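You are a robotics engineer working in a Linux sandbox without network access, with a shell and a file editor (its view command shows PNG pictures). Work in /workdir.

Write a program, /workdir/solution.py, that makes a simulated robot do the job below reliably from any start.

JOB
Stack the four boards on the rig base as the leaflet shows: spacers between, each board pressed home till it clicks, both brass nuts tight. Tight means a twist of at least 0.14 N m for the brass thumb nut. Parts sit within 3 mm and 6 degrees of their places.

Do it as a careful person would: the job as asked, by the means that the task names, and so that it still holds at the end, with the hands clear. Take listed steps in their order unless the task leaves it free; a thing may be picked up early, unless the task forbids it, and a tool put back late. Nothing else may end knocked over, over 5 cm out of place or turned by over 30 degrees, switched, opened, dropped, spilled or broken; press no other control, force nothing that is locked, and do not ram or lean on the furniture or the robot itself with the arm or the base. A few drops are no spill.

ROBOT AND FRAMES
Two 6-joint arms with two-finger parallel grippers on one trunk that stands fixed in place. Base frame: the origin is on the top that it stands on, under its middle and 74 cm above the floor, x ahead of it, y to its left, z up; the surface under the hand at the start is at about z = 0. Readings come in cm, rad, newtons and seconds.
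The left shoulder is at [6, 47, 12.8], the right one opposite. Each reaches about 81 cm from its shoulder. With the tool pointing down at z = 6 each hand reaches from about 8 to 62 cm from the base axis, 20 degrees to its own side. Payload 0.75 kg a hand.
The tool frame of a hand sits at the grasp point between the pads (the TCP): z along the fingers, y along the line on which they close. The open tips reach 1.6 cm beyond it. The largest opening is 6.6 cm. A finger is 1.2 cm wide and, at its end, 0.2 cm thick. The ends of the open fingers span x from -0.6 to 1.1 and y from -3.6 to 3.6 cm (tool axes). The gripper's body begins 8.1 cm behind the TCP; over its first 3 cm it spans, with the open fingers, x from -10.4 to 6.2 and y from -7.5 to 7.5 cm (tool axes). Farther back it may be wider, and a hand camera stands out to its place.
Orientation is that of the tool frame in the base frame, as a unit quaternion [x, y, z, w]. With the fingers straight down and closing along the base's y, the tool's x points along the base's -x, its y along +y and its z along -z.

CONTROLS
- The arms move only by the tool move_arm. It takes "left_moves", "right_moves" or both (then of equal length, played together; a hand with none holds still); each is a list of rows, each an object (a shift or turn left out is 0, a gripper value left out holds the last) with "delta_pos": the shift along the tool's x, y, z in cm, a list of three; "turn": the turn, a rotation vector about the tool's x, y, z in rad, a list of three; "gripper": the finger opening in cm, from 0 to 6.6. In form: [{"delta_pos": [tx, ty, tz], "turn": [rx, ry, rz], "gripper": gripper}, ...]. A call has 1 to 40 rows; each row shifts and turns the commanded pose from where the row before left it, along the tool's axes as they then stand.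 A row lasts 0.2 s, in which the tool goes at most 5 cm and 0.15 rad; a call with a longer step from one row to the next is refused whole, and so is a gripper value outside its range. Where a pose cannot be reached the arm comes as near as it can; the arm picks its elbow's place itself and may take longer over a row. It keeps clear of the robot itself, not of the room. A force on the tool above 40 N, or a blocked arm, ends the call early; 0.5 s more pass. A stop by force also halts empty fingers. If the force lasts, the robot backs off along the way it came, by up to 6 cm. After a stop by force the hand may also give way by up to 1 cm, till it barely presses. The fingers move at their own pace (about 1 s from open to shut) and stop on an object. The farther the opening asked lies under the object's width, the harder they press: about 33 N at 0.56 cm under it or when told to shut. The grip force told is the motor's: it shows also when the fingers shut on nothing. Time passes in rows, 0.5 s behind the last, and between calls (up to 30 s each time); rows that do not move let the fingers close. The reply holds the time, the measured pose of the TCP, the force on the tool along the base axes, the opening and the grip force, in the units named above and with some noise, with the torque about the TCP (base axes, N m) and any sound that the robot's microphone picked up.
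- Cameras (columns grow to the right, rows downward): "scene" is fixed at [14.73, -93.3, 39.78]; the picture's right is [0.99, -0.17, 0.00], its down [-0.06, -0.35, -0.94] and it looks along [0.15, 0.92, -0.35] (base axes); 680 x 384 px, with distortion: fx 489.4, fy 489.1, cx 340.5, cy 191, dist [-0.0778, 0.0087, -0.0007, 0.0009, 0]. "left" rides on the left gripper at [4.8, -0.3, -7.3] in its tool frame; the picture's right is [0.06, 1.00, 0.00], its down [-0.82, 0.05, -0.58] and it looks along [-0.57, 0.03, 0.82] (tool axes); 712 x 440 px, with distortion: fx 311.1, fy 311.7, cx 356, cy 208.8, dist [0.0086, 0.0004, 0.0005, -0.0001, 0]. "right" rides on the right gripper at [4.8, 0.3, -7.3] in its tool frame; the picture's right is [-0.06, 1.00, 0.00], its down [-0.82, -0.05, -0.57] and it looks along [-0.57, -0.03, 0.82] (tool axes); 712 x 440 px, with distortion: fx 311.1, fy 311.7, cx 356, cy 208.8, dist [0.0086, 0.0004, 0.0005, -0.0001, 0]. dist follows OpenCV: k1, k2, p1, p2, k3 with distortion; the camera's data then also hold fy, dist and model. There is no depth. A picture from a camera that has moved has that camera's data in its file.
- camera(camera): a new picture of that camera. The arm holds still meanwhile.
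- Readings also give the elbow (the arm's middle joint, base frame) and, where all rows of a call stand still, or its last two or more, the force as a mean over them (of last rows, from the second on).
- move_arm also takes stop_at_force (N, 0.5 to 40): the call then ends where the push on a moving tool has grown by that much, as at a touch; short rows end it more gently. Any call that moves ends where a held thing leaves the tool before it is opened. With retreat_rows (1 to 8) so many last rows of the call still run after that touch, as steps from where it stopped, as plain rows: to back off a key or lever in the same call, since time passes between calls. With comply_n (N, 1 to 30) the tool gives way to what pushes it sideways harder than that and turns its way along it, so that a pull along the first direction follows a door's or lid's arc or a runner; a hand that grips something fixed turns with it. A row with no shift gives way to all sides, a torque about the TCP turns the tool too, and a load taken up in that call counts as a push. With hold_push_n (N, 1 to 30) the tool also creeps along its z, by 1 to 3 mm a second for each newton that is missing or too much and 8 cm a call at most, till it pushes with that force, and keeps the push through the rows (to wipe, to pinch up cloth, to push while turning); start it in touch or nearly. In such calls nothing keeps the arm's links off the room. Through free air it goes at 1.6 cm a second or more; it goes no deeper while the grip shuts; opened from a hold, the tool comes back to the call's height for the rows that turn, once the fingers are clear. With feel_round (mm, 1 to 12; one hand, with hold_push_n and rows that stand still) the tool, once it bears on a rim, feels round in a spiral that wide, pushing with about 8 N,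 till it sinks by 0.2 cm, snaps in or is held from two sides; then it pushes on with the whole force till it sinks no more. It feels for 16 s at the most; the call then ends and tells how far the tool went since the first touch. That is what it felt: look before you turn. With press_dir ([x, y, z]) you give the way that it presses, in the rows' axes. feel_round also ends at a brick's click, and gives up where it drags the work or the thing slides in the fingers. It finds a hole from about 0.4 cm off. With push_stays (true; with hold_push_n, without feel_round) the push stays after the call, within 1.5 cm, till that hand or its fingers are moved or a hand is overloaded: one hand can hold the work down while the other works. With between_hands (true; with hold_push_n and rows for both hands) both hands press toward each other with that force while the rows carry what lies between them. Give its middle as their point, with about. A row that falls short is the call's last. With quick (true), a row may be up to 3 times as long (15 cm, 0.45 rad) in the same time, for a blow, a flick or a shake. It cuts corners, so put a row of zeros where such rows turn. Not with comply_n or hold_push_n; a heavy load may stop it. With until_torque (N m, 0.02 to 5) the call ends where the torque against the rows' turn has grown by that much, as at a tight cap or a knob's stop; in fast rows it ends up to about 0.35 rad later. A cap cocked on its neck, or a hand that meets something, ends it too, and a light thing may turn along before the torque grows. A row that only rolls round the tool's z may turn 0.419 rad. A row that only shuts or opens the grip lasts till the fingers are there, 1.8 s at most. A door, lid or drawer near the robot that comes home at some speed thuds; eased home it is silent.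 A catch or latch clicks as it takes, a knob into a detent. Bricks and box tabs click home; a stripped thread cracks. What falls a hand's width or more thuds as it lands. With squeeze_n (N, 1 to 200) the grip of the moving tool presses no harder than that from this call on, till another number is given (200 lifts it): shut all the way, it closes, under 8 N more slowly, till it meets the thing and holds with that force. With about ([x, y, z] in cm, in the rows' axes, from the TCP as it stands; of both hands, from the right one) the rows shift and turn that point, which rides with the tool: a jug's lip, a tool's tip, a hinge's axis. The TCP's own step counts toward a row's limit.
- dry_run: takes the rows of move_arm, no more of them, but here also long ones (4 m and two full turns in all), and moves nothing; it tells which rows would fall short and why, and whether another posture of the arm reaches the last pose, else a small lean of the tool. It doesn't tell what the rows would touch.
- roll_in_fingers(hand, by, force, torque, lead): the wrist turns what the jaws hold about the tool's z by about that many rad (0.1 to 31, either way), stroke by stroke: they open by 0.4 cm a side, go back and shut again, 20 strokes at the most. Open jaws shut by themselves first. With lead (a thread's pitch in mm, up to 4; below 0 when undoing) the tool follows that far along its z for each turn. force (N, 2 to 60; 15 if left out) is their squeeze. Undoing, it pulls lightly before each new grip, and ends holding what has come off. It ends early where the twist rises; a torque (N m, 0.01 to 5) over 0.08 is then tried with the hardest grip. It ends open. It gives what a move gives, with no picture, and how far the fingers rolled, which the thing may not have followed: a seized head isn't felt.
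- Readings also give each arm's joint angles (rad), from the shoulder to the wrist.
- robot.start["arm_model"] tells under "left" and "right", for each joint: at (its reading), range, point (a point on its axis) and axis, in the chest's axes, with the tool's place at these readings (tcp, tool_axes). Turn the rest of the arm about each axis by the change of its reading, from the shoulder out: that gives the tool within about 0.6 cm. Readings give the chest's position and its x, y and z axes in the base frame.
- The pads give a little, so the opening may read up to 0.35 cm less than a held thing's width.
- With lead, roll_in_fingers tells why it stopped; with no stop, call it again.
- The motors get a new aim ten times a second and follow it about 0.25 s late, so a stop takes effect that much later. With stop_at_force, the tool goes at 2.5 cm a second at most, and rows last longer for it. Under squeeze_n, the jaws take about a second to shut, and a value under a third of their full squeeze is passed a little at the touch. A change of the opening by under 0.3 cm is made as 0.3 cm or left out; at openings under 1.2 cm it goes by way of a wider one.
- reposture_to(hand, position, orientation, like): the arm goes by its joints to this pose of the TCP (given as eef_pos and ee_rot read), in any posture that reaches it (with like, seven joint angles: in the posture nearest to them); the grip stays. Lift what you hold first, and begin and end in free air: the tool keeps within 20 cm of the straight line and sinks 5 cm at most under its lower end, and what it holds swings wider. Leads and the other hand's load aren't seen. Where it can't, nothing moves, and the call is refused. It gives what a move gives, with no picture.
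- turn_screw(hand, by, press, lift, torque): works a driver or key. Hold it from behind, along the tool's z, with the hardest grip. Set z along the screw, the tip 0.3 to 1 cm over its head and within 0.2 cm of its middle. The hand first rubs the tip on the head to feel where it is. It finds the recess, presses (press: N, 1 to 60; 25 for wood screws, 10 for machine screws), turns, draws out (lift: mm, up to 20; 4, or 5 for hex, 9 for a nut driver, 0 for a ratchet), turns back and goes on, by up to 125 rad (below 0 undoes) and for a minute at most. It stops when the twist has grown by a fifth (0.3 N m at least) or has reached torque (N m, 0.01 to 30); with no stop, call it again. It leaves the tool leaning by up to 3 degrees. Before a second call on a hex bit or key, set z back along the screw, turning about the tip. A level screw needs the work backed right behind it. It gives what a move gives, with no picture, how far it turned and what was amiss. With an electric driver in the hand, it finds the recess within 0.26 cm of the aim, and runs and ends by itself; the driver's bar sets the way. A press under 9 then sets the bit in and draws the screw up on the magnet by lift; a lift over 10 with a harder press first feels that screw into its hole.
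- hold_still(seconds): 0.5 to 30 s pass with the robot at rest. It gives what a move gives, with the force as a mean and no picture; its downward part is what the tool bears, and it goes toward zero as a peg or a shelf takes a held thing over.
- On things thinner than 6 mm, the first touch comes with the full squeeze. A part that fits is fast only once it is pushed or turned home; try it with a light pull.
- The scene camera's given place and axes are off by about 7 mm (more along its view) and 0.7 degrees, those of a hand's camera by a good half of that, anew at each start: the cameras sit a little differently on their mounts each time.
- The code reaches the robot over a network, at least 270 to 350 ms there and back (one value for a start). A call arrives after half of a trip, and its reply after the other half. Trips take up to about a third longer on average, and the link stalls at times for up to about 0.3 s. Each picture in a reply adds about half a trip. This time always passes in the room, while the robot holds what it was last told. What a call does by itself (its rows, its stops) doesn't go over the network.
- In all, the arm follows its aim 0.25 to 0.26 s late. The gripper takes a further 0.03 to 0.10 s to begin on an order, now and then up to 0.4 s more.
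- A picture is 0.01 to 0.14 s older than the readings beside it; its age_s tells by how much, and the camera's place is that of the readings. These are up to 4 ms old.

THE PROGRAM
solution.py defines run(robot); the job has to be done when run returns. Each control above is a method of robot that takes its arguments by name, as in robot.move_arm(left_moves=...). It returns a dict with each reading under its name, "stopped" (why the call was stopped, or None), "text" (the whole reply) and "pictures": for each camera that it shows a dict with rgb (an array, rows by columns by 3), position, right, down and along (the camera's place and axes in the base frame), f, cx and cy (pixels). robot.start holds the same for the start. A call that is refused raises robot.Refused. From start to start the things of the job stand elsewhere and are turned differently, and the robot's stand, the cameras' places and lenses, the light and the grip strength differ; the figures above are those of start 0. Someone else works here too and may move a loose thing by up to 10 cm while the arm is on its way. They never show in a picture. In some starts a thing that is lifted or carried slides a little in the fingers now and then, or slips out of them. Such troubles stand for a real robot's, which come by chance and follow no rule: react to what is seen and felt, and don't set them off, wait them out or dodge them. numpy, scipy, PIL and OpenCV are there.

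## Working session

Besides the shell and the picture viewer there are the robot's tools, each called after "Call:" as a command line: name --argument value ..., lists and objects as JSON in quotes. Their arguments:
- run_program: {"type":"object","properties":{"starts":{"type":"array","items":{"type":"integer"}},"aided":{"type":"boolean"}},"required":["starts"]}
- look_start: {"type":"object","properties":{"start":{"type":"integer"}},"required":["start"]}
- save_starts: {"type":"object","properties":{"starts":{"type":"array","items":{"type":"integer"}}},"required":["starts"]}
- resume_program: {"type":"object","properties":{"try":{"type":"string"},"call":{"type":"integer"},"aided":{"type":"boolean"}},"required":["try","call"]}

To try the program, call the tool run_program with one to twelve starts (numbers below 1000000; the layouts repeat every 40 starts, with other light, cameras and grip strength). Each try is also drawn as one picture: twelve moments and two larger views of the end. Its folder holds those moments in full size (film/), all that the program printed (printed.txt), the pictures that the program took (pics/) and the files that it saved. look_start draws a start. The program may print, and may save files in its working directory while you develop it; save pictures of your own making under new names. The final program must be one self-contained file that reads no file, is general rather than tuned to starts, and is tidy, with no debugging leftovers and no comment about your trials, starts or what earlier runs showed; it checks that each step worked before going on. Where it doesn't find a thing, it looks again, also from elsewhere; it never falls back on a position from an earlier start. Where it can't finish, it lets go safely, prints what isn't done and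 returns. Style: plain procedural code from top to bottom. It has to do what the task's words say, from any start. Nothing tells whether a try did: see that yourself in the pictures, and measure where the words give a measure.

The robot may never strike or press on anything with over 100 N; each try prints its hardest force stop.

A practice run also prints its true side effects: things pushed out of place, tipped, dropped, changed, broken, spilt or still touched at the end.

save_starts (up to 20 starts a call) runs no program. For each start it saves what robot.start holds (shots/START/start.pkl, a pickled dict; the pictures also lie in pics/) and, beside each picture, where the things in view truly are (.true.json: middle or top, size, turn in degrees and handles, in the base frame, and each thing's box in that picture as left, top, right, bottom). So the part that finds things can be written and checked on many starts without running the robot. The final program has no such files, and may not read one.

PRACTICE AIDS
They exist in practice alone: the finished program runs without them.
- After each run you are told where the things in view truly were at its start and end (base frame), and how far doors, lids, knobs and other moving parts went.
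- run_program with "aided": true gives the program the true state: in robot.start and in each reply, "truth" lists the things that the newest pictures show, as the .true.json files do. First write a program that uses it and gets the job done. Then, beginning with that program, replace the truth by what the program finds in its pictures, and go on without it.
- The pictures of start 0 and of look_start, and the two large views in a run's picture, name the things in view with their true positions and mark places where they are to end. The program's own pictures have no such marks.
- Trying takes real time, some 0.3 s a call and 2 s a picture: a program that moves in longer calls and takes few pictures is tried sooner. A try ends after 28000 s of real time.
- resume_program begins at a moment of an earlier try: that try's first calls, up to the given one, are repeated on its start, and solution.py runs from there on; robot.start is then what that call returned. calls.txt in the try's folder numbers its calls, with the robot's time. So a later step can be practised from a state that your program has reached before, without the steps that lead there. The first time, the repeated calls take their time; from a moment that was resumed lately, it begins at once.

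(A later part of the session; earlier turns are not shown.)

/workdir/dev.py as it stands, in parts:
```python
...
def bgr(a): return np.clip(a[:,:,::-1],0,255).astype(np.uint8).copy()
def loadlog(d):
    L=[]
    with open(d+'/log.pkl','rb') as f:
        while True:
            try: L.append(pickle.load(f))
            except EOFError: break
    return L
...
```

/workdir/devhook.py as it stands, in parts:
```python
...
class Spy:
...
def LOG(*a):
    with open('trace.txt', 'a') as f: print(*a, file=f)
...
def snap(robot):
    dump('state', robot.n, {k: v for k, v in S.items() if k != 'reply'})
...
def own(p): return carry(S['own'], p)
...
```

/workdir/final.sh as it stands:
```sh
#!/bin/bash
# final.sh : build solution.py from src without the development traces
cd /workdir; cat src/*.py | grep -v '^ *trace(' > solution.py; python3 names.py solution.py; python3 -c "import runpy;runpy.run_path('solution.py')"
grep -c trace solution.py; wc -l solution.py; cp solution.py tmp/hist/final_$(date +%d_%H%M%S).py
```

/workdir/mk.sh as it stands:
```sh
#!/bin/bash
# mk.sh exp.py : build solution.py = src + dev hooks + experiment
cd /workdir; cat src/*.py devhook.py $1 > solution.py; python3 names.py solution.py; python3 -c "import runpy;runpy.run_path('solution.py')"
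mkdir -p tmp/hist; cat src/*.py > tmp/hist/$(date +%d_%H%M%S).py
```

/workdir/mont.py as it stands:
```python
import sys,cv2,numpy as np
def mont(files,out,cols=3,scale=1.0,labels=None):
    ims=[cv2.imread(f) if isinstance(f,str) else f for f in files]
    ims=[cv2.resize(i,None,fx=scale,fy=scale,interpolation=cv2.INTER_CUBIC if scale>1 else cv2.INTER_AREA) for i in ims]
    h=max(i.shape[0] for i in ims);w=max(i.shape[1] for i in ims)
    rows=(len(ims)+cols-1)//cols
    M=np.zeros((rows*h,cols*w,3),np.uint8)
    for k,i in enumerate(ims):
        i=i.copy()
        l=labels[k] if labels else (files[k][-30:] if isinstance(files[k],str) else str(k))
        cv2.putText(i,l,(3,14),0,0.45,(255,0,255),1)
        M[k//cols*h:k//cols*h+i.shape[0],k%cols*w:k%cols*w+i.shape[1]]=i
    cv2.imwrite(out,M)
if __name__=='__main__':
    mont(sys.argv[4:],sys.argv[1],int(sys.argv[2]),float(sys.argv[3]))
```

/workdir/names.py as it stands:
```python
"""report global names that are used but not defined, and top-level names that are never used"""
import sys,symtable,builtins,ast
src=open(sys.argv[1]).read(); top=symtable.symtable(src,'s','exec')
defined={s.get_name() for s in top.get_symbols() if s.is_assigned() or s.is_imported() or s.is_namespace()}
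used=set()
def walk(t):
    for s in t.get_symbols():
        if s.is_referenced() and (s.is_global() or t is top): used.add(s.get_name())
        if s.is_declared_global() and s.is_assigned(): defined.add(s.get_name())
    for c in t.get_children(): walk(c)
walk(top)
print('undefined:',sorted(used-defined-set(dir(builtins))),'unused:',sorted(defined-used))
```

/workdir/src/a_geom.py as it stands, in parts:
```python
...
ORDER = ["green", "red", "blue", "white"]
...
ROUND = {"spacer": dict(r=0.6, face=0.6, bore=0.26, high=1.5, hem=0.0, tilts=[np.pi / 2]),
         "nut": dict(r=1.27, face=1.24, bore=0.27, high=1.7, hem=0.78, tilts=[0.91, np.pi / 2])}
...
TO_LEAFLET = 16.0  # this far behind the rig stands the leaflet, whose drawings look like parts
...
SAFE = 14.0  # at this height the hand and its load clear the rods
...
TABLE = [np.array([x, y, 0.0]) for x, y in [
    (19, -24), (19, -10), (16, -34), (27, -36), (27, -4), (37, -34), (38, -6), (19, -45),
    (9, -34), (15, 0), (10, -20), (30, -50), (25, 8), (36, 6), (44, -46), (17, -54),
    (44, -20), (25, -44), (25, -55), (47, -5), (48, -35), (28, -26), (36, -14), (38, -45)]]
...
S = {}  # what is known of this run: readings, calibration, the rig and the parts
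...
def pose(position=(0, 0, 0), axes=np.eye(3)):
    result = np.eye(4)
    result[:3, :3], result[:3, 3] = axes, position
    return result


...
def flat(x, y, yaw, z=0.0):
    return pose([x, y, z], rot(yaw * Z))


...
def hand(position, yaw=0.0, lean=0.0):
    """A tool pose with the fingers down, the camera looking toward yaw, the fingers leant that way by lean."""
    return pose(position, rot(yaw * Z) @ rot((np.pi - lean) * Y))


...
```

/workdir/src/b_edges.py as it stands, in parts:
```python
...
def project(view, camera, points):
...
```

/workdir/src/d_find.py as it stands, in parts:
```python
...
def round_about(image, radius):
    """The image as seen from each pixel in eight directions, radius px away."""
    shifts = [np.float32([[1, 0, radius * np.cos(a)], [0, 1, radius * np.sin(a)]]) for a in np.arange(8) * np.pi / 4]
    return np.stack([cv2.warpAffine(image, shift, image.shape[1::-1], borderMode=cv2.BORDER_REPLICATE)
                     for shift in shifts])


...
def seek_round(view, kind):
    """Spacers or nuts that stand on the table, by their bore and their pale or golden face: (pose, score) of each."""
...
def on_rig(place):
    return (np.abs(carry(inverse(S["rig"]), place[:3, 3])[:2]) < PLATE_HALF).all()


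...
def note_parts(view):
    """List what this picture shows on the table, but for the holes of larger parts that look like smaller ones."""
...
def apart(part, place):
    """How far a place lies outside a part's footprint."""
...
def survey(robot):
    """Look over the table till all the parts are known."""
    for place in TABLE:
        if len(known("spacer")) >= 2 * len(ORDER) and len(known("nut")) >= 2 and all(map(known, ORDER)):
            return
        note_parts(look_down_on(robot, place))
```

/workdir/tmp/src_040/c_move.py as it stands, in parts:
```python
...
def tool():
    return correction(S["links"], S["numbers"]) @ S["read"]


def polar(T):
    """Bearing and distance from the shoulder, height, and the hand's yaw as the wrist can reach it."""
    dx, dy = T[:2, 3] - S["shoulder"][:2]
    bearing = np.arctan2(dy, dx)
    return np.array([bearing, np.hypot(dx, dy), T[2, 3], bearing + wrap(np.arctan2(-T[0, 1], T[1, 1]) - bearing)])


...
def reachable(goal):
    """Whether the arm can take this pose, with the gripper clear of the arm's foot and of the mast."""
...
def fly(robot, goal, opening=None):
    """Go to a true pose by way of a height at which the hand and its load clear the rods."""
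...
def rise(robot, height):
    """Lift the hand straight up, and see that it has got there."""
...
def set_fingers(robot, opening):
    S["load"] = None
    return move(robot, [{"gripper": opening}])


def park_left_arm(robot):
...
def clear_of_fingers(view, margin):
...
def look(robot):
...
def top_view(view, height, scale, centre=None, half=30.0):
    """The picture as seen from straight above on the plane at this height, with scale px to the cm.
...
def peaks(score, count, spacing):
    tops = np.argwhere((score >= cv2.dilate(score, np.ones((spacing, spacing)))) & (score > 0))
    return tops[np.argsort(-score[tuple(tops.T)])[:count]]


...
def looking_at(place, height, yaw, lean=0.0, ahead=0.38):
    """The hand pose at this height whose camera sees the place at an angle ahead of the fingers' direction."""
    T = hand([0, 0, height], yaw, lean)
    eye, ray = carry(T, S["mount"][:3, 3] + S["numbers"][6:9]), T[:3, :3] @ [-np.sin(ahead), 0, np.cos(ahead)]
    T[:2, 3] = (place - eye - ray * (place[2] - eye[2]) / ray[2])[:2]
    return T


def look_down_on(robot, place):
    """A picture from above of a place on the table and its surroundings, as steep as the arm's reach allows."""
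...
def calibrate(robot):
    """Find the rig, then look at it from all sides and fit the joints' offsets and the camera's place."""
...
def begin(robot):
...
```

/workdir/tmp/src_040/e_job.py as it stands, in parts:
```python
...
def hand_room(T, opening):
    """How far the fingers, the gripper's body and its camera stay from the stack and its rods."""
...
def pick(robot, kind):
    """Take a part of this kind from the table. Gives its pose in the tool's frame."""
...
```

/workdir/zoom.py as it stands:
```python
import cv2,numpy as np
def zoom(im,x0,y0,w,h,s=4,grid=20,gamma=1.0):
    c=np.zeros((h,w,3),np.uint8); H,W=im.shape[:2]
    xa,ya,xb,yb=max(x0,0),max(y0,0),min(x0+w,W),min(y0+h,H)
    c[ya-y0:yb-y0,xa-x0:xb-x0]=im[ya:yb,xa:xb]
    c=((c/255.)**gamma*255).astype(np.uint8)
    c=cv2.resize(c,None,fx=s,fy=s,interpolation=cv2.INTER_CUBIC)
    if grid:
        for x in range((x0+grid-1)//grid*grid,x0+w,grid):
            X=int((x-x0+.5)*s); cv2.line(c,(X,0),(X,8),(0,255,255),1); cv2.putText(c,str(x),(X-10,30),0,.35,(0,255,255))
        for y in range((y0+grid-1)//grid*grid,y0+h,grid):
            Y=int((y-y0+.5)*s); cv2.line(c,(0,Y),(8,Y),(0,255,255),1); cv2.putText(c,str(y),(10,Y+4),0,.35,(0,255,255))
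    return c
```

View /workdir/tmp/o.png

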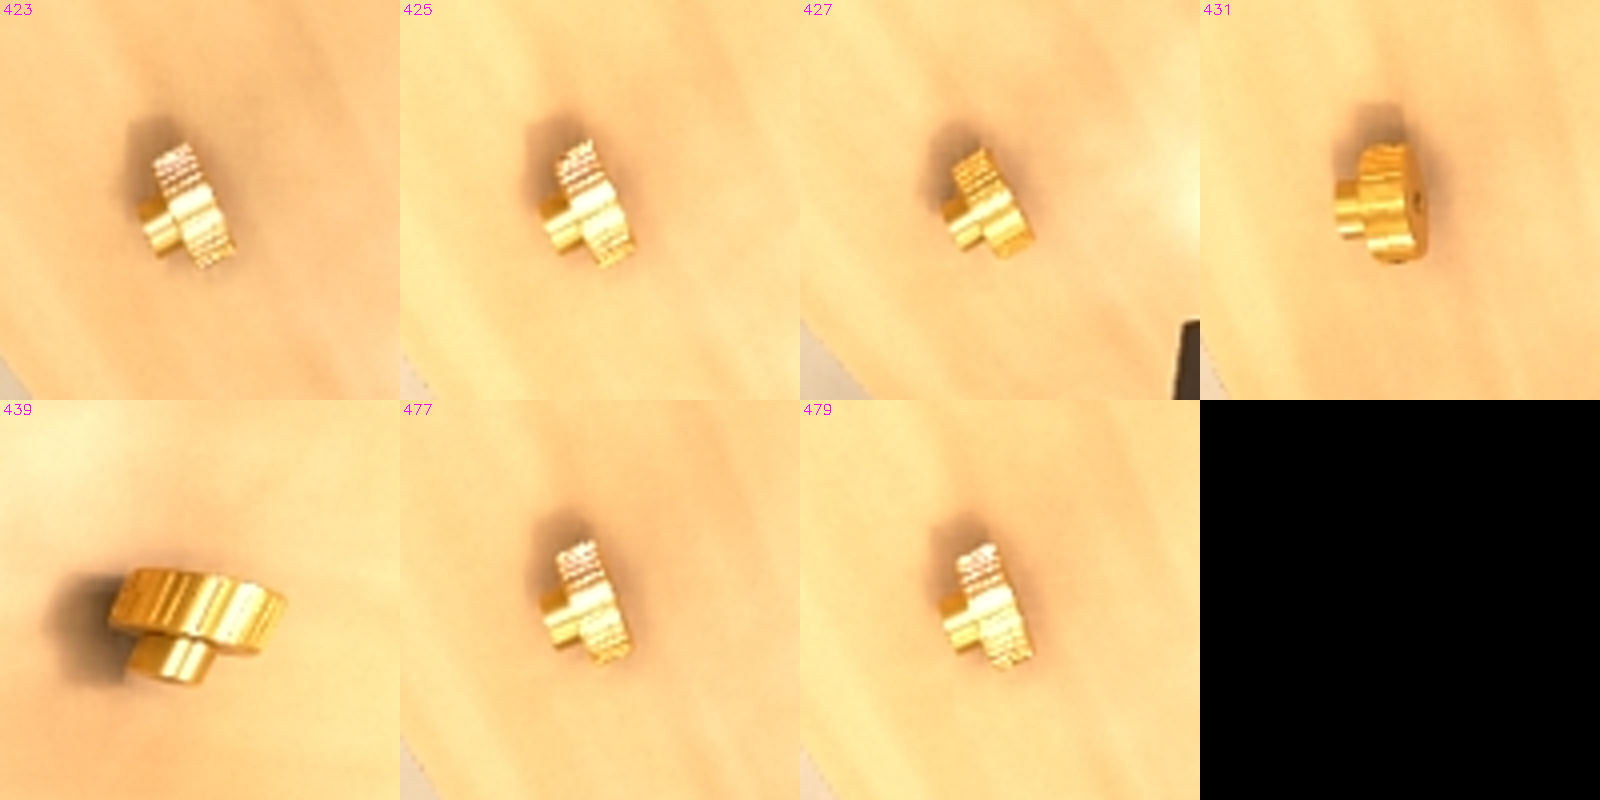

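```bash
cd /workdir && cat > exp/e21.py <<'EOF'

def run(robot):
    global ROBOT
    robot = ROBOT = Spy(robot)
    try:
        begin(robot); park_left_arm(robot)
        for view in calibrate(robot): note_parts(view)
        survey(robot); snap(robot)
        rng = np.random.default_rng(int(abs(S['rig'][0, 3]) * 1e4)); spots = []
        for kind in ('nut', 'nut', 'spacer', 'spacer', 'spacer', 'spacer'):
            try: pick(robot, kind)
            except Lost: set_fingers(robot, 3.5); rise(robot, 3); spots.append(tool()[:3, 3]); continue
            for k in range(400):
                p = S['rig'][:3, 3] + [rng.uniform(-22, -7), rng.uniform(-14, 14), rng.uniform(4, 6)]
                goal = hand(p, polar(pose(p))[0] + rng.uniform(-2, 2), rng.choice([-1, 1]) * rng.uniform(0.5, 0.9))
                if min([apart(part, pose(p)) for part in S['parts']] + [np.hypot(*(p - q)[:2]) for q in spots]) > 4 - k / 150 and reachable(goal) and hand_room(goal, 3.5) > 1: break
            fly(robot, goal); set_fingers(robot, 3.5); rise(robot, 3); spots.append(p)
        S['tag'] = 'data'; seen = {}
        for place in TABLE[:5] + [TABLE[10]]:
            look_down_on(robot, place)
            for t in robot.truth:
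                if t['name'] in ('nylon spacer', 'brass thumb nut') and t['tilt'] > 10: seen[t['name'], round(t['centre'][0]), round(t['centre'][1])] = t
        LOG('== fallen', [(t['name'][:5], t['centre'], t['tilt']) for t in seen.values()])
        for t in sorted(seen.values(), key=lambda t: t['name'])[:4]:
            p = own(t['centre']) * [1, 1, 0]; S['tag'] = 'data'; look_down_on(robot, p); S['tag'] = 'close'
            for turn in (0, 1.2, -1.2):
                goal = looking_at(p, SAFE, polar(pose(p))[0] + turn, 0, 0.3)
                if reachable(goal): fly(robot, goal); look(robot)
    except Exception: LOG('== FAIL', traceback.format_exc()[-200:].strip())
    snap(robot)
EOF
./mk.sh exp/e21.py
```

```text
undefined: [] unused: ['copy', 'restore', 'time']
```

Call:
run_program --starts '[1166,3391,2182,2644,2849,3095,2521,2808]' --aided true

```text
start 1166: the program ran to its end; ended at 216 s after 102 calls; force stops 0; side effects: none; picture: runs/047_start1166/film.png
truly, at the start (base frame, cm): nylon spacer middle [18.7, -18.7, 0.8], turned -65.0 degrees; nylon spacer middle [22.2, -30.9, 0.8], turned -102.0 degrees; nylon spacer middle [25.5, -8.4, 0.8], turned -99.0 degrees; nylon spacer middle [19.3, -29.8, 0.8], turned -108.0 degrees; nylon spacer middle [18.5, -11.5, 0.8], turned -23.0 degrees; nylon spacer middle [25.8, -30.4, 0.8], turned -114.0 degrees; nylon spacer middle [35.6, -11.2, 0.8], turned -96.0 degrees; nylon spacer middle [37.6, -46.3, 0.8], turned -71.0 degrees; green rig board middle [44.9, -40.6, 1.1], turned -82.0 degrees; red rig board middle [33.1, -2.1, 1.1], turned -99.0 degrees; blue rig board middle [34.3, -38.3, 1.1], turned -108.0 degrees; white rig board middle [46.3, -11.4, 1.1], turned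 -84.0 degrees; brass thumb nut middle [25.3, -19.4, 0.9], turned 161.0 degrees; brass thumb nut middle [24.5, -25.5, 0.9], turned -95.0 degrees; thumb nut middle [28.0, 36.2, 11.4], turned -90.0 degrees; processor card middle [28.0, 33.2, 6.6], turned -90.0 degrees
truly, at the end (base frame, cm): nylon spacer middle [18.7, -18.7, 0.8], turned -65.0 degrees; nylon spacer middle [22.2, -15.6, 0.8], turned 144.0 degrees; nylon spacer middle [18.5, -11.5, 0.8], turned -23.0 degrees; nylon spacer middle [29.6, -10.7, 0.6], turned -67.0 degrees; nylon spacer middle [11.6, -21.8, 0.6], turned 154.0 degrees; green rig board middle [44.9, -40.6, 1.1], turned -82.0 degrees; red rig board middle [33.1, -2.1, 1.1], turned -99.0 degrees; blue rig board middle [34.3, -38.3, 1.1], turned -108.0 degrees; white rig board middle [46.3, -11.4, 1.1], turned -84.0 degrees; brass thumb nut middle [27.6, -23.8, 1.0], turned 177.0 degrees; brass thumb nut middle [20.7, -25.4, 1.0], turned -102.0 degrees; thumb nut middle [28.0, 36.2, 11.4], turned -90.0 degrees; processor card middle [28.0, 33.2, 6.6], turned -90.0 degrees; card stand middle [27.0, 44.0, 2.2], turned -90.0 degrees; cage lid middle [28.0, 29.0, 11.5], turned -90.0 degrees; new card middle [28.0, 30.4, 6.6], turned -90.0 degrees

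start 3391: the program ran to its end; ended at 255 s after 114 calls; force stops 0; side effects: none; picture: runs/047_start3391/film.png
truly, at the start (base frame, cm): nylon spacer middle [14.2, -25.1, 0.8], turned -122.0 degrees; nylon spacer middle [26.6, -31.7, 0.8], turned -19.0 degrees; nylon spacer middle [17.8, -38.3, 0.8], turned 119.0 degrees; nylon spacer middle [21.8, -45.9, 0.8], turned -116.0 degrees; green rig board middle [36.9, -37.4, 1.1], turned -77.0 degrees; red rig board middle [27.8, -5.0, 1.1], turned -97.0 degrees; blue rig board middle [27.5, -40.4, 1.1], turned -93.0 degrees; white rig board middle [39.7, -1.8, 1.1], turned -77.0 degrees; brass thumb nut middle [16.2, -19.2, 0.9], turned -99.0 degrees; brass thumb nut middle [20.8, -23.1, 0.9], turned 171.0 degrees; thumb nut middle [23.0, 36.2, 11.4], turned -90.0 degrees; processor card middle [23.0, 33.2, 6.6], turned -90.0 degrees; cage lid middle [23.0, 29.0, 11.5], turned -90.0 degrees; card stand middle [22.0, 44.0, 2.2], turned -90.0 degrees; new card middle [23.0, 30.4, 6.6], turned -90.0 degrees; leaflet middle [59.0, 29.0, 13.3], turned -90.0 degrees
truly, at the end (base frame, cm):

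start 2182: the program ran to its end; ended at 91 s after 42 calls; force stops 0; side effects: stack nut is still touched; picture: runs/047_start2182/film.png
truly, at the start (base frame, cm): nylon spacer middle [18.0, -22.9, 0.8], turned -67.0 degrees; nylon spacer middle [25.2, -9.3, 0.8], turned -98.0 degrees; nylon spacer middle [19.5, -38.4, 0.8], turned -75.0 degrees; nylon spacer middle [34.3, 3.4, 0.8], turned -66.0 degrees; nylon spacer middle [33.9, -47.7, 0.8], turned -144.0 degrees; green rig board middle [42.2, -40.9, 1.1], turned -110.0 degrees; red rig board middle [34.1, -6.8, 1.1], turned -111.0 degrees; blue rig board middle [32.7, -36.9, 1.1], turned -84.0 degrees; white rig board middle [46.6, -10.8, 1.1], turned -70.0 degrees; brass thumb nut middle [22.8, -20.0, 0.9], turned 180.0 degrees; brass thumb nut middle [26.5, -24.7, 0.9], turned -99.0 degrees; thumb nut middle [28.0, 36.2, 11.4], turned -90.0 degrees; processor card middle [28.0, 33.2, 6.6], turned -90.0 degrees; cage lid middle [28.0, 29.0, 11.5], turned -90.0 degrees; new card middle [28.0, 30.4, 6.6], turned -90.0 degrees; card stand middle [27.0, 44.0, 2.2], turned -90.0 degrees
truly, at the end (base frame, cm): nylon spacer middle [18.0, -22.9, 0.8], turned -67.0 degrees; nylon spacer middle [25.2, -9.3, 0.8], turned -98.0 degrees; nylon spacer middle [26.4, -32.6, 0.8], turned -92.0 degrees; nylon spacer middle [34.3, 3.4, 0.8], turned -66.0 degrees; nylon spacer middle [33.9, -47.7, 0.8], turned -144.0 degrees; green rig board middle [42.2, -40.9, 1.1], turned -110.0 degrees; red rig board middle [34.1, -6.8, 1.1], turned -111.0 degrees; blue rig board middle [32.7, -36.9, 1.1], turned -84.0 degrees; white rig board middle [46.6, -10.8, 1.1], turned -70.0 degrees; brass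 thumb nut middle [22.8, -20.0, 0.9], turned 180.0 degrees; brass thumb nut middle [19.2, -30.3, 5.3], turned -20.0 degrees; rig base middle [35.5, -22.0, 4.8], turned -90.0 degrees; thumb nut middle [28.0, 36.2, 11.4], turned -90.0 degrees; processor card middle [28.0, 33.2, 6.6], turned -90.0 degrees; cage lid middle [28.0, 29.0, 11.5], turned -90.0 degrees; new card middle [28.0, 30.4, 6.6], turned -90.0 degrees

start 2644: the program ran to its end; ended at 239 s after 103 calls; force stops 0; side effects: none; picture: runs/047_start2644/film.png
truly, at the start (base frame, cm): nylon spacer middle [21.6, -20.3, 0.8], turned -58.0 degrees; nylon spacer middle [29.7, -41.2, 0.8], turned -119.0 degrees; nylon spacer middle [27.5, -19.4, 0.8], turned -74.0 degrees; nylon spacer middle [26.5, -36.5, 0.8], turned -71.0 degrees; nylon spacer middle [24.2, -12.3, 0.8], turned -93.0 degrees; nylon spacer middle [37.9, -50.5, 0.8], turned -113.0 degrees; nylon spacer middle [38.0, 0.5, 0.8], turned 108.0 degrees; nylon spacer middle [29.1, -48.1, 0.8], turned 179.0 degrees; green rig board middle [45.9, -43.7, 1.1], turned -97.0 degrees; red rig board middle [35.0, -10.4, 1.1], turned -106.0 degrees; blue rig board middle [36.0, -41.8, 1.1], turned -86.0 degrees; white rig board middle [46.5, -13.7, 1.1], turned -95.0 degrees; brass thumb nut middle [27.4, -25.2, 0.9], turned -106.0 degrees; brass thumb nut middle [22.6, -25.3, 0.9], turned -78.0 degrees; thumb nut middle [28.0, 16.8, 11.4], turned -90.0 degrees; red tray middle [28.3, 6.4, 1.3], turned -90.0 degrees
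truly, at the end (base frame, cm): nylon spacer middle [21.6, -20.3, 0.8], turned -58.0 degrees; nylon spacer middle [21.3, -27.0, 0.6], turned -74.0 degrees; nylon spacer middle [22.0, -31.8, 0.6], turned -18.0 degrees; nylon spacer middle [26.5, -36.5, 0.8], turned -71.0 degrees; nylon spacer middle [24.2, -12.3, 0.8], turned -93.0 degrees; nylon spacer middle [21.5, -28.3, 0.8], turned 62.0 degrees; nylon spacer middle [38.0, 0.5, 0.8], turned 108.0 degrees; nylon spacer middle [28.6, -26.2, 0.6], turned 132.0 degrees; green rig board middle [45.9, -43.7, 1.1], turned -97.0 degrees; red rig board middle [35.0, -10.4, 1.1], turned -106.0 degrees; blue rig board middle [36.0, -41.8, 1.1], turned -86.0 degrees; white rig board middle [46.5, -13.7, 1.1], turned -95.0 degrees; brass thumb nut middle [19.2, -15.9, 0.9], turned 70.0 degrees; brass thumb nut middle [16.3, -24.9, 1.2], turned -115.0 degrees; thumb nut middle [28.0, 31.2, 11.4], turned -90.0 degrees; processor card middle [28.0, 28.2, 6.6], turned -90.0 degrees

start 2849: the program ran to its end; ended at 210 s after 101 calls; force stops 0; side effects: none; picture: runs/047_start2849/film.png
truly, at the start (base frame, cm): nylon spacer middle [27.9, -20.1, 0.8], turned -77.0 degrees; nylon spacer middle [19.9, -22.1, 0.8], turned -84.0 degrees; nylon spacer middle [22.5, -14.8, 0.8], turned -62.0 degrees; nylon spacer middle [21.3, -25.4, 0.8], turned -61.0 degrees; nylon spacer middle [25.5, -13.8, 0.8], turned -72.0 degrees; nylon spacer middle [35.6, -31.6, 0.8], turned -108.0 degrees; nylon spacer middle [17.0, -5.6, 0.8], turned -81.0 degrees; nylon spacer middle [28.0, -35.4, 0.8], turned -102.0 degrees; green rig board middle [46.3, -36.7, 1.1], turned -83.0 degrees; red rig board middle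 [32.8, -3.2, 1.1], turned -81.0 degrees; blue rig board middle [35.2, -41.0, 1.1], turned -67.0 degrees; white rig board middle [44.0, -5.0, 1.1], turned 159.0 degrees; brass thumb nut middle [23.7, -20.9, 0.9], turned 123.0 degrees; brass thumb nut middle [25.8, -26.2, 0.9], turned -85.0 degrees; red tray middle [28.3, 11.4, 1.3], turned -90.0 degrees; thumb nut middle [28.0, 21.8, 11.4], turned -90.0 degrees
truly, at the end (base frame, cm): nylon spacer middle [27.9, -20.1, 0.8], turned -77.0 degrees; nylon spacer middle [19.9, -22.1, 0.8], turned -84.0 degrees; nylon spacer middle [20.7, -14.3, 0.8], turned -35.0 degrees; nylon spacer middle [21.3, -25.4, 0.8], turned -61.0 degrees; nylon spacer middle [18.6, -36.0, 0.6], turned -69.0 degrees; nylon spacer middle [19.2, -9.8, 0.8], turned -123.0 degrees; nylon spacer middle [17.0, -5.6, 0.8], turned -81.0 degrees; green rig board middle [46.3, -36.7, 1.1], turned -83.0 degrees; red rig board middle [32.8, -3.2, 1.1], turned -81.0 degrees; blue rig board middle [35.2, -41.0, 1.1], turned -67.0 degrees; white rig board middle [44.0, -5.0, 1.1], turned 159.0 degrees; brass thumb nut middle [21.6, -33.1, 0.9], turned 114.0 degrees; brass thumb nut middle [14.2, -17.9, 1.2], turned -75.0 degrees; cage lid middle [28.0, 29.0, 11.5], turned -90.0 degrees; processor card middle [28.0, 33.2, 6.6], turned -90.0 degrees; new card middle [28.0, 30.4, 6.6], turned -90.0 degrees

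start 3095: the program ran to its end; ended at 142 s after 66 calls; force stops 0; side effects: stack spacer is still touched; picture: runs/047_start3095/film.png
truly, at the start (base frame, cm): nylon spacer middle [17.2, -12.9, 0.8], turned -106.0 degrees; nylon spacer middle [22.9, -19.1, 0.8], turned -114.0 degrees; nylon spacer middle [13.5, -14.0, 0.8], turned -58.0 degrees; nylon spacer middle [16.7, -22.9, 0.8], turned -115.0 degrees; nylon spacer middle [13.7, -7.0, 0.8], turned -101.0 degrees; nylon spacer middle [20.0, -29.1, 0.8], turned 128.0 degrees; nylon spacer middle [12.1, 2.7, 0.8], turned 86.0 degrees; nylon spacer middle [16.0, -31.1, 0.8], turned -123.0 degrees; green rig board middle [38.3, -37.1, 1.1], turned -75.0 degrees; red rig board middle [30.6, 0.5, 1.1], turned -89.0 degrees; blue rig board middle [28.5, -38.0, 1.1], turned -84.0 degrees; white rig board middle [40.5, 0.9, 1.1], turned 134.0 degrees; brass thumb nut middle [16.4, -18.3, 0.9], turned -106.0 degrees; brass thumb nut middle [22.3, -12.8, 0.9], turned -90.0 degrees; thumb nut middle [23.0, 41.2, 11.4], turned -90.0 degrees; cage lid middle [23.0, 34.0, 11.5], turned -90.0 degrees
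truly, at the end (base frame, cm): nylon spacer middle [17.2, -12.9, 0.8], turned -106.0 degrees; nylon spacer middle [22.9, -19.1, 0.8], turned -114.0 degrees; nylon spacer middle [13.5, -14.0, 0.8], turned -58.0 degrees; nylon spacer middle [16.7, -22.9, 0.8], turned -115.0 degrees; nylon spacer middle [13.7, -7.0, 0.8], turned -101.0 degrees; nylon spacer middle [19.6, -8.2, 3.8], turned -121.0 degrees; nylon spacer middle [16.0, -31.1, 0.8], turned -123.0 degrees; green rig board middle [38.3, -37.1, 1.1], turned -75.0 degrees; red rig board middle [30.6, 0.5, 1.1], turned -89.0 degrees; blue rig board middle [28.5, -38.0, 1.1], turned -84.0 degrees; white rig board middle [40.5, 0.9, 1.1], turned 134.0 degrees; brass thumb nut middle [11.4, -30.1, 1.0], turned -8.0 degrees; rig base middle [30.5, -17.0, 4.8], turned -90.0 degrees; thumb nut middle [23.0, 41.2, 11.4], turned -90.0 degrees; cage lid middle [23.0, 34.0, 11.5], turned -90.0 degrees; red tray middle [23.3, 16.4, 1.3], turned -90.0 degrees

start 2521: the program ran to its end; ended at 303 s after 142 calls; force stops 0; side effects: none; picture: runs/047_start2521/film.png
truly, at the start (base frame, cm): nylon spacer middle [23.7, -26.5, 0.8], turned -57.0 degrees; nylon spacer middle [26.8, -22.6, 0.8], turned -101.0 degrees; nylon spacer middle [15.4, -19.8, 0.8], turned -123.0 degrees; nylon spacer middle [18.7, -34.0, 0.8], turned -76.0 degrees; nylon spacer middle [27.3, -6.3, 0.8], turned -83.0 degrees; nylon spacer middle [24.7, -38.8, 0.8], turned 152.0 degrees; nylon spacer middle [24.2, -1.7, 0.8], turned 99.0 degrees; nylon spacer middle [20.4, -37.7, 0.8], turned -97.0 degrees; green rig board middle [43.1, -37.2, 1.1], turned 48.0 degrees; red rig board middle [34.6, -5.3, 1.1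], turned -70.0 degrees; blue rig board middle [32.6, -38.4, 1.1], turned -88.0 degrees; white rig board middle [44.2, -2.5, 1.1], turned -99.0 degrees; brass thumb nut middle [26.3, -17.9, 0.9], turned -106.0 degrees; brass thumb nut middle [20.8, -19.6, 0.9], turned -84.0 degrees; cage lid middle [28.0, 29.0, 11.5], turned -90.0 degrees; card stand middle [27.0, 44.0, 2.2], turned -90.0 degrees
truly, at the end (base frame, cm): nylon spacer middle [21.5, -35.4, 0.6], turned -77.0 degrees; nylon spacer middle [26.8, -22.6, 0.8], turned -101.0 degrees; nylon spacer middle [15.4, -19.8, 0.8], turned -123.0 degrees; nylon spacer middle [18.7, -34.0, 0.8], turned -76.0 degrees; nylon spacer middle [17.1, -12.1, 0.6], turned 114.0 degrees; nylon spacer middle [27.7, -6.5, 0.6], turned -61.0 degrees; nylon spacer middle [17.1, -31.3, 0.6], turned 174.0 degrees; nylon spacer middle [20.4, -37.7, 0.8], turned -97.0 degrees; green rig board middle [43.1, -37.2, 1.1], turned 48.0 degrees; red rig board middle [34.6, -5.3, 1.1], turned -70.0 degrees; blue rig board middle [32.6, -38.4, 1.1], turned -88.0 degrees; white rig board middle [44.2, -2.5, 1.1], turned -99.0 degrees; brass thumb nut middle [25.2, -16.0, 1.0], turned -150.0 degrees; brass thumb nut middle [16.9, -23.9, 1.0], turned -165.0 degrees; rig base middle [35.5, -22.0, 4.8], turned -90.0 degrees; cage lid middle [28.0, 29.0, 11.5], turned -90.0 degrees

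start 2808: the program ran to its end; ended at 299 s after 144 calls; force stops 0; side effects: none; picture: runs/047_start2808/film.png
truly, at the start (base frame, cm): nylon spacer middle [29.0, -42.3, 0.8], turned -101.0 degrees; nylon spacer middle [13.5, -37.9, 0.8], turned -127.0 degrees; nylon spacer middle [26.8, -7.1, 0.8], turned -128.0 degrees; green rig board middle [45.8, -34.1, 1.1], turned -89.0 degrees; red rig board middle [32.6, -11.0, 1.1], turned -97.0 degrees; blue rig board middle [35.7, -42.1, 1.1], turned -90.0 degrees; white rig board middle [46.8, -16.0, 1.1], turned -85.0 degrees; brass thumb nut middle [26.0, -26.6, 0.9], turned -74.0 degrees; brass thumb nut middle [21.4, -28.2, 0.9], turned 152.0 degrees; thumb nut middle [28.0, 31.2, 11.4], turned -90.0 degrees; card stand middle [27.0, 39.0, 2.2], turned -90.0 degrees; processor card middle [28.0, 28.2, 6.6], turned -90.0 degrees; cage lid middle [28.0, 24.0, 11.5], turned -90.0 degrees; new card middle [28.0, 25.4, 6.6], turned -90.0 degrees; rig base middle [35.5, -27.0, 4.8], turned -90.0 degrees; program card middle [28.0, 22.6, 6.6], turned -90.0 degrees
truly, at the end (base frame, cm): nylon spacer middle [16.3, -20.6, 0.6], turned -87.0 degrees; nylon spacer middle [16.0, -33.8, 0.8], turned 80.0 degrees; nylon spacer middle [21.8, -16.9, 0.6], turned -141.0 degrees; nylon spacer middle [19.2, -35.9, 0.8], turned -82.0 degrees; nylon spacer middle [13.5, -37.9, 0.8], turned -127.0 degrees; nylon spacer middle [28.9, -34.1, 0.6], turned 132.0 degrees; nylon spacer middle [17.9, -38.7, 0.8], turned -85.0 degrees; green rig board middle [45.8, -34.1, 1.1], turned -89.0 degrees; red rig board middle [32.6, -11.0, 1.1], turned -97.0 degrees; blue rig board middle [35.7, -42.1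, 1.1], turned -90.0 degrees; white rig board middle [46.8, -16.0, 1.1], turned -85.0 degrees; brass thumb nut middle [18.7, -11.0, 0.9], turned 6.0 degrees; brass thumb nut middle [27.6, -26.5, 1.0], turned 77.0 degrees; thumb nut middle [28.0, 31.2, 11.4], turned -90.0 degrees; rig base middle [35.5, -27.0, 4.8], turned -90.0 degrees; card stand middle [27.0, 39.0, 2.2], turned -90.0 degrees
```

```bash
cd /workdir && ./final.sh >/dev/null; grep -H "==" runs/047*/trace.txt | cut -c6-330
```

```text
047_start1166/trace.txt:== fallen [('nylon', [29.6, -10.7, 0.6], 90), ('nylon', [11.6, -21.8, 0.6], 90), ('nylon', [25.8, -38.2, 0.6], 90), ('brass', [27.6, -23.8, 1.0], 52), ('brass', [20.7, -25.4, 1.0], 52)]
047_start1166/trace.txt:== FAIL _down_on(robot, p); S['tag'] = 'close'
047_start2182/trace.txt:== FAIL 3.5); rise(robot, 3); spots.append(p)
047_start2521/trace.txt:== fallen [('nylon', [21.5, -35.4, 0.6], 90), ('nylon', [17.1, -12.1, 0.6], 90), ('nylon', [27.7, -6.5, 0.6], 90), ('nylon', [17.1, -31.3, 0.6], 90), ('brass', [25.2, -16.0, 1.0], 52), ('brass', [16.9, -23.9, 1.0], 52)]
047_start2644/trace.txt:== fallen [('nylon', [21.3, -27.0, 0.6], 90), ('nylon', [22.0, -31.8, 0.6], 90), ('nylon', [21.5, -28.3, 0.8], 180), ('nylon', [28.6, -26.2, 0.6], 90), ('brass', [19.2, -15.9, 0.9], 180), ('brass', [16.3, -24.9, 1.2], 90)]
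047_start2644/trace.txt:== FAIL _down_on(robot, p); S['tag'] = 'close'
047_start2808/trace.txt:== fallen [('nylon', [16.3, -20.6, 0.6], 90), ('nylon', [16.0, -33.8, 0.8], 180), ('nylon', [21.8, -16.9, 0.6], 90), ('nylon', [28.9, -34.1, 0.6], 90), ('brass', [18.7, -11.0, 0.9], 180), ('brass', [27.6, -26.5, 1.0], 52)]
047_start2849/trace.txt:== fallen [('nylon', [20.7, -14.3, 0.8], 180), ('nylon', [18.6, -36.0, 0.6], 90), ('nylon', [16.4, -29.8, 0.6], 90), ('brass', [21.6, -33.1, 0.9], 180), ('brass', [14.2, -17.9, 1.2], 90)]
047_start2849/trace.txt:== FAIL _down_on(robot, p); S['tag'] = 'close'
047_start3095/trace.txt:== FAIL 3.5); rise(robot, 3); spots.append(p)
047_start3391/trace.txt:== fallen [('nylon', [18.6, -25.2, 0.6], 90), ('nylon', [11.4, -24.2, 0.6], 90), ('nylon', [10.4, -26.0, 0.6], 90), ('brass', [19.6, -12.4, 0.9], 180)]
047_start3391/trace.txt:== FAIL _down_on(robot, p); S['tag'] = 'close'
```

```bash
cd /workdir && cat > tmp/fdata.py <<'EOF'
import sys; sys.path.insert(0,'/workdir')
import dev; from dev import *
dev.trace = lambda *a: None
def fallen_views(patterns=('046', '047')):
    for d in [d for p in patterns for d in sorted(glob.glob(f'/workdir/runs/{p}_start*'))]:
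        L = loadlog(d); truth = {e[1]: e[4]['truth'] for e in L if e[0] == 'call' and e[4].get('truth')}
        for e in L:
            if e[0] != 'view' or e[1] not in truth or (e[3] not in ('data', 'close') and '047' in d): continue
            S.update(e[4]); v = dict(e[2]); v['rgb'] = cv2.imdecode(v['rgb'], 1).astype(np.float32); v['n'] = e[1]; v['tag'] = e[3]; v['run'] = d.split('/')[-1]
            v['clear'] = clear_of_fingers(v, 5); things = []
            for t in truth[e[1]]:
                if t['name'] in ('nylon spacer', 'brass thumb nut') and t['centre'][2] < 1.5:
                    p = np.array(t['centre']); u = project(v, v['camera'], p); ray = p - v['camera'][:3, 3]
                    ok = 20 < u[0] < 692 and 20 < u[1] < 420 and v['clear'][int(u[1]) - 15:int(u[1]) + 15, int(u[0]) - 15:int(u[0]) + 15].all() and -ray[2] > 0.7 * np.linalg.norm(ray)
                    things.append(dict(kind='nut' if 'brass' in t['name'] else 'spacer', p=p, tilt=t['tilt'], u=u, ok=ok, ang=np.degrees(np.arccos(-ray[2] / np.linalg.norm(ray)))))
            S['parts'] = [q for q in S['parts'] if q['kind'] in ORDER] + [dict(kind=t['kind'], place=flat(*t['p'][:2], 0)) for t in things if t['tilt'] < 10 or t['tilt'] > 170 and t['kind'] == 'spacer']
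            yield v, things
EOF
cat > tmp/t87.py <<'EOF'
from fdata import *
ims = []
for v, things in fallen_views():
    for t in things:
        if t['ok'] and t['kind'] == 'nut' and t['tilt'] > 170:
            r = [round(s, 2) for p, s in seek_round(v, 'nut') if np.hypot(*(p[:2, 3] - t['p'][:2])) < 1.5]
            z = zoom(bgr(v['rgb']), int(t['u'][0]) - 32, int(t['u'][1]) - 32, 64, 64, 4, 0); cv2.putText(z, '%s %.0f %s' % (v['run'][9:], t['ang'], r and r[0]), (2, 14), 0, .5, (255, 0, 255), 1); ims.append(z)
mont(ims[:18], 'tmp/o.png', 6, 1, labels=[' '] * 99); print(len(ims))
EOF
python3 tmp/t87.py
```

```text
19
```

View /workdir/tmp/o.png

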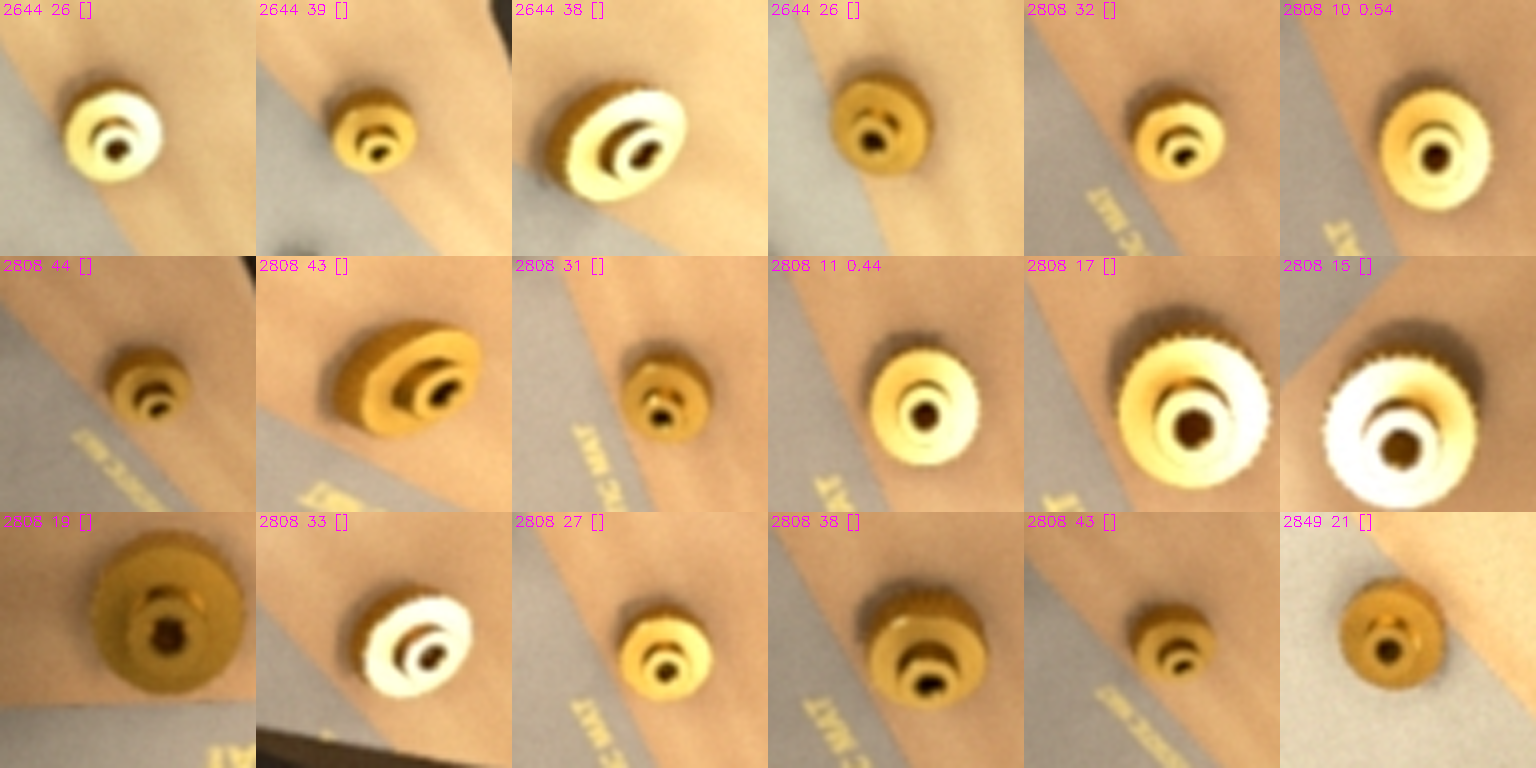

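```bash
cd /workdir && cat > tmp/t88.py <<'EOF'
from fdata import *
# candidate measure alone: colour contrast (old) against corner-like busyness (new)
def busy_map(view, kind):
    radius, scale = ROUND[kind]["r"], 8
    image, valid, corner = top_view(view, radius, scale, half=22)
    image = cv2.GaussianBlur(np.log(image + 12), (0, 0), 1.0)
    dx, dy = np.gradient(image, axis=(0, 1))
    xx, xy, yy = (cv2.GaussianBlur(m.sum(2), (0, 0), 0.7 * radius * scale) for m in (dx * dx, dx * dy, dy * dy))
    busy = np.sqrt(np.maximum((xx + yy) / 2 - np.hypot((xx - yy) / 2, xy), 0))
    around = np.sort(round_about(busy, (2 * radius + 0.6) * scale), 0)
    return busy, around, cv2.erode(valid.astype(np.uint8), np.ones((int(2 * radius * scale) + 9,) * 2)), corner, scale
rows = []
for v, things in fallen_views():
    for kind in ROUND:
        busy, around, valid, corner, scale = busy_map(v, kind)
        m = (busy - 2 * around[4]) * valid; m[corner[0] + np.arange(len(m)) / scale > S['rig'][0, 3] + TO_LEAFLET] = 0
        tops = [t for t in peaks(m, 60, 2 * scale + 1) if not on_rig(flat(*(corner + t / scale), 0)) and all(apart(q, flat(*(corner + t / scale), 0)) > 0.4 for q in S['parts'])]
        fall = [t for t in things if t['tilt'] > 10 and not (t['kind'] == 'spacer' and t['tilt'] > 170)]
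        false = [m[tuple(t)] for t in tops if all(np.hypot(*(corner + t / scale - f['p'][:2])) > 2 for f in fall)]
        for f in fall:
            if f['ok'] and f['kind'] == kind:
                d = [np.hypot(*(corner + t / scale - f['p'][:2])) for t in tops]; k = int(np.argmin(d)) if d else 0
                hit = bool(d) and d[k] < 1.5
                rows.append([kind == 'nut', hit, d[k] if hit else 9, m[tuple(tops[k])] if hit else 0, sum(x > m[tuple(tops[k])] for x in false) if hit else 99, sum(x > 0.01 for x in false), f['ang'], int(v['run'][9:]), v['n']])
R = np.array(rows, float)
for k in (1, 0):
    r = R[R[:, 0] == k]; h = r[r[:, 1] > 0]
    print('nut' if k else 'spacer', len(r), 'hit', len(h), 'dist', np.percentile(h[:, 2], [50, 90, 100]), 'value*100', 100 * np.percentile(h[:, 3], [0, 5, 25, 50]), 'rank', np.percentile(h[:, 4], [50, 90, 100]), 'false>0.01', np.percentile(r[:, 5], [50, 90, 100]))
    print(r[r[:, 1] == 0][:, 6:].astype(int).tolist())
EOF
time python3 tmp/t88.py
```

```text
nut 76 hit 67 dist [0.74 1.19 1.45] value*100 [3.68 4.68 6.82 7.56] rank [0. 0. 2.] false>0.01 [1. 4. 7.]
[[43, 2521, 132], [43, 2808, 106], [33, 2808, 106], [42, 2808, 108], [31, 2808, 112], [15, 2808, 126], [34, 2808, 132], [43, 2808, 138], [42, 2808, 140]]
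spacer 87 hit 82 dist [0.63 0.95 1.36] value*100 [2.73 4.98 6.21 7.82] rank [1. 2. 6.] false>0.01 [ 3.  6. 12.]
[[42, 2521, 106], [11, 2644, 93], [26, 2644, 97], [21, 2644, 99], [38, 2808, 106]]
real	0m7.090s
user	0m7.275s
sys	0m0.625s
```

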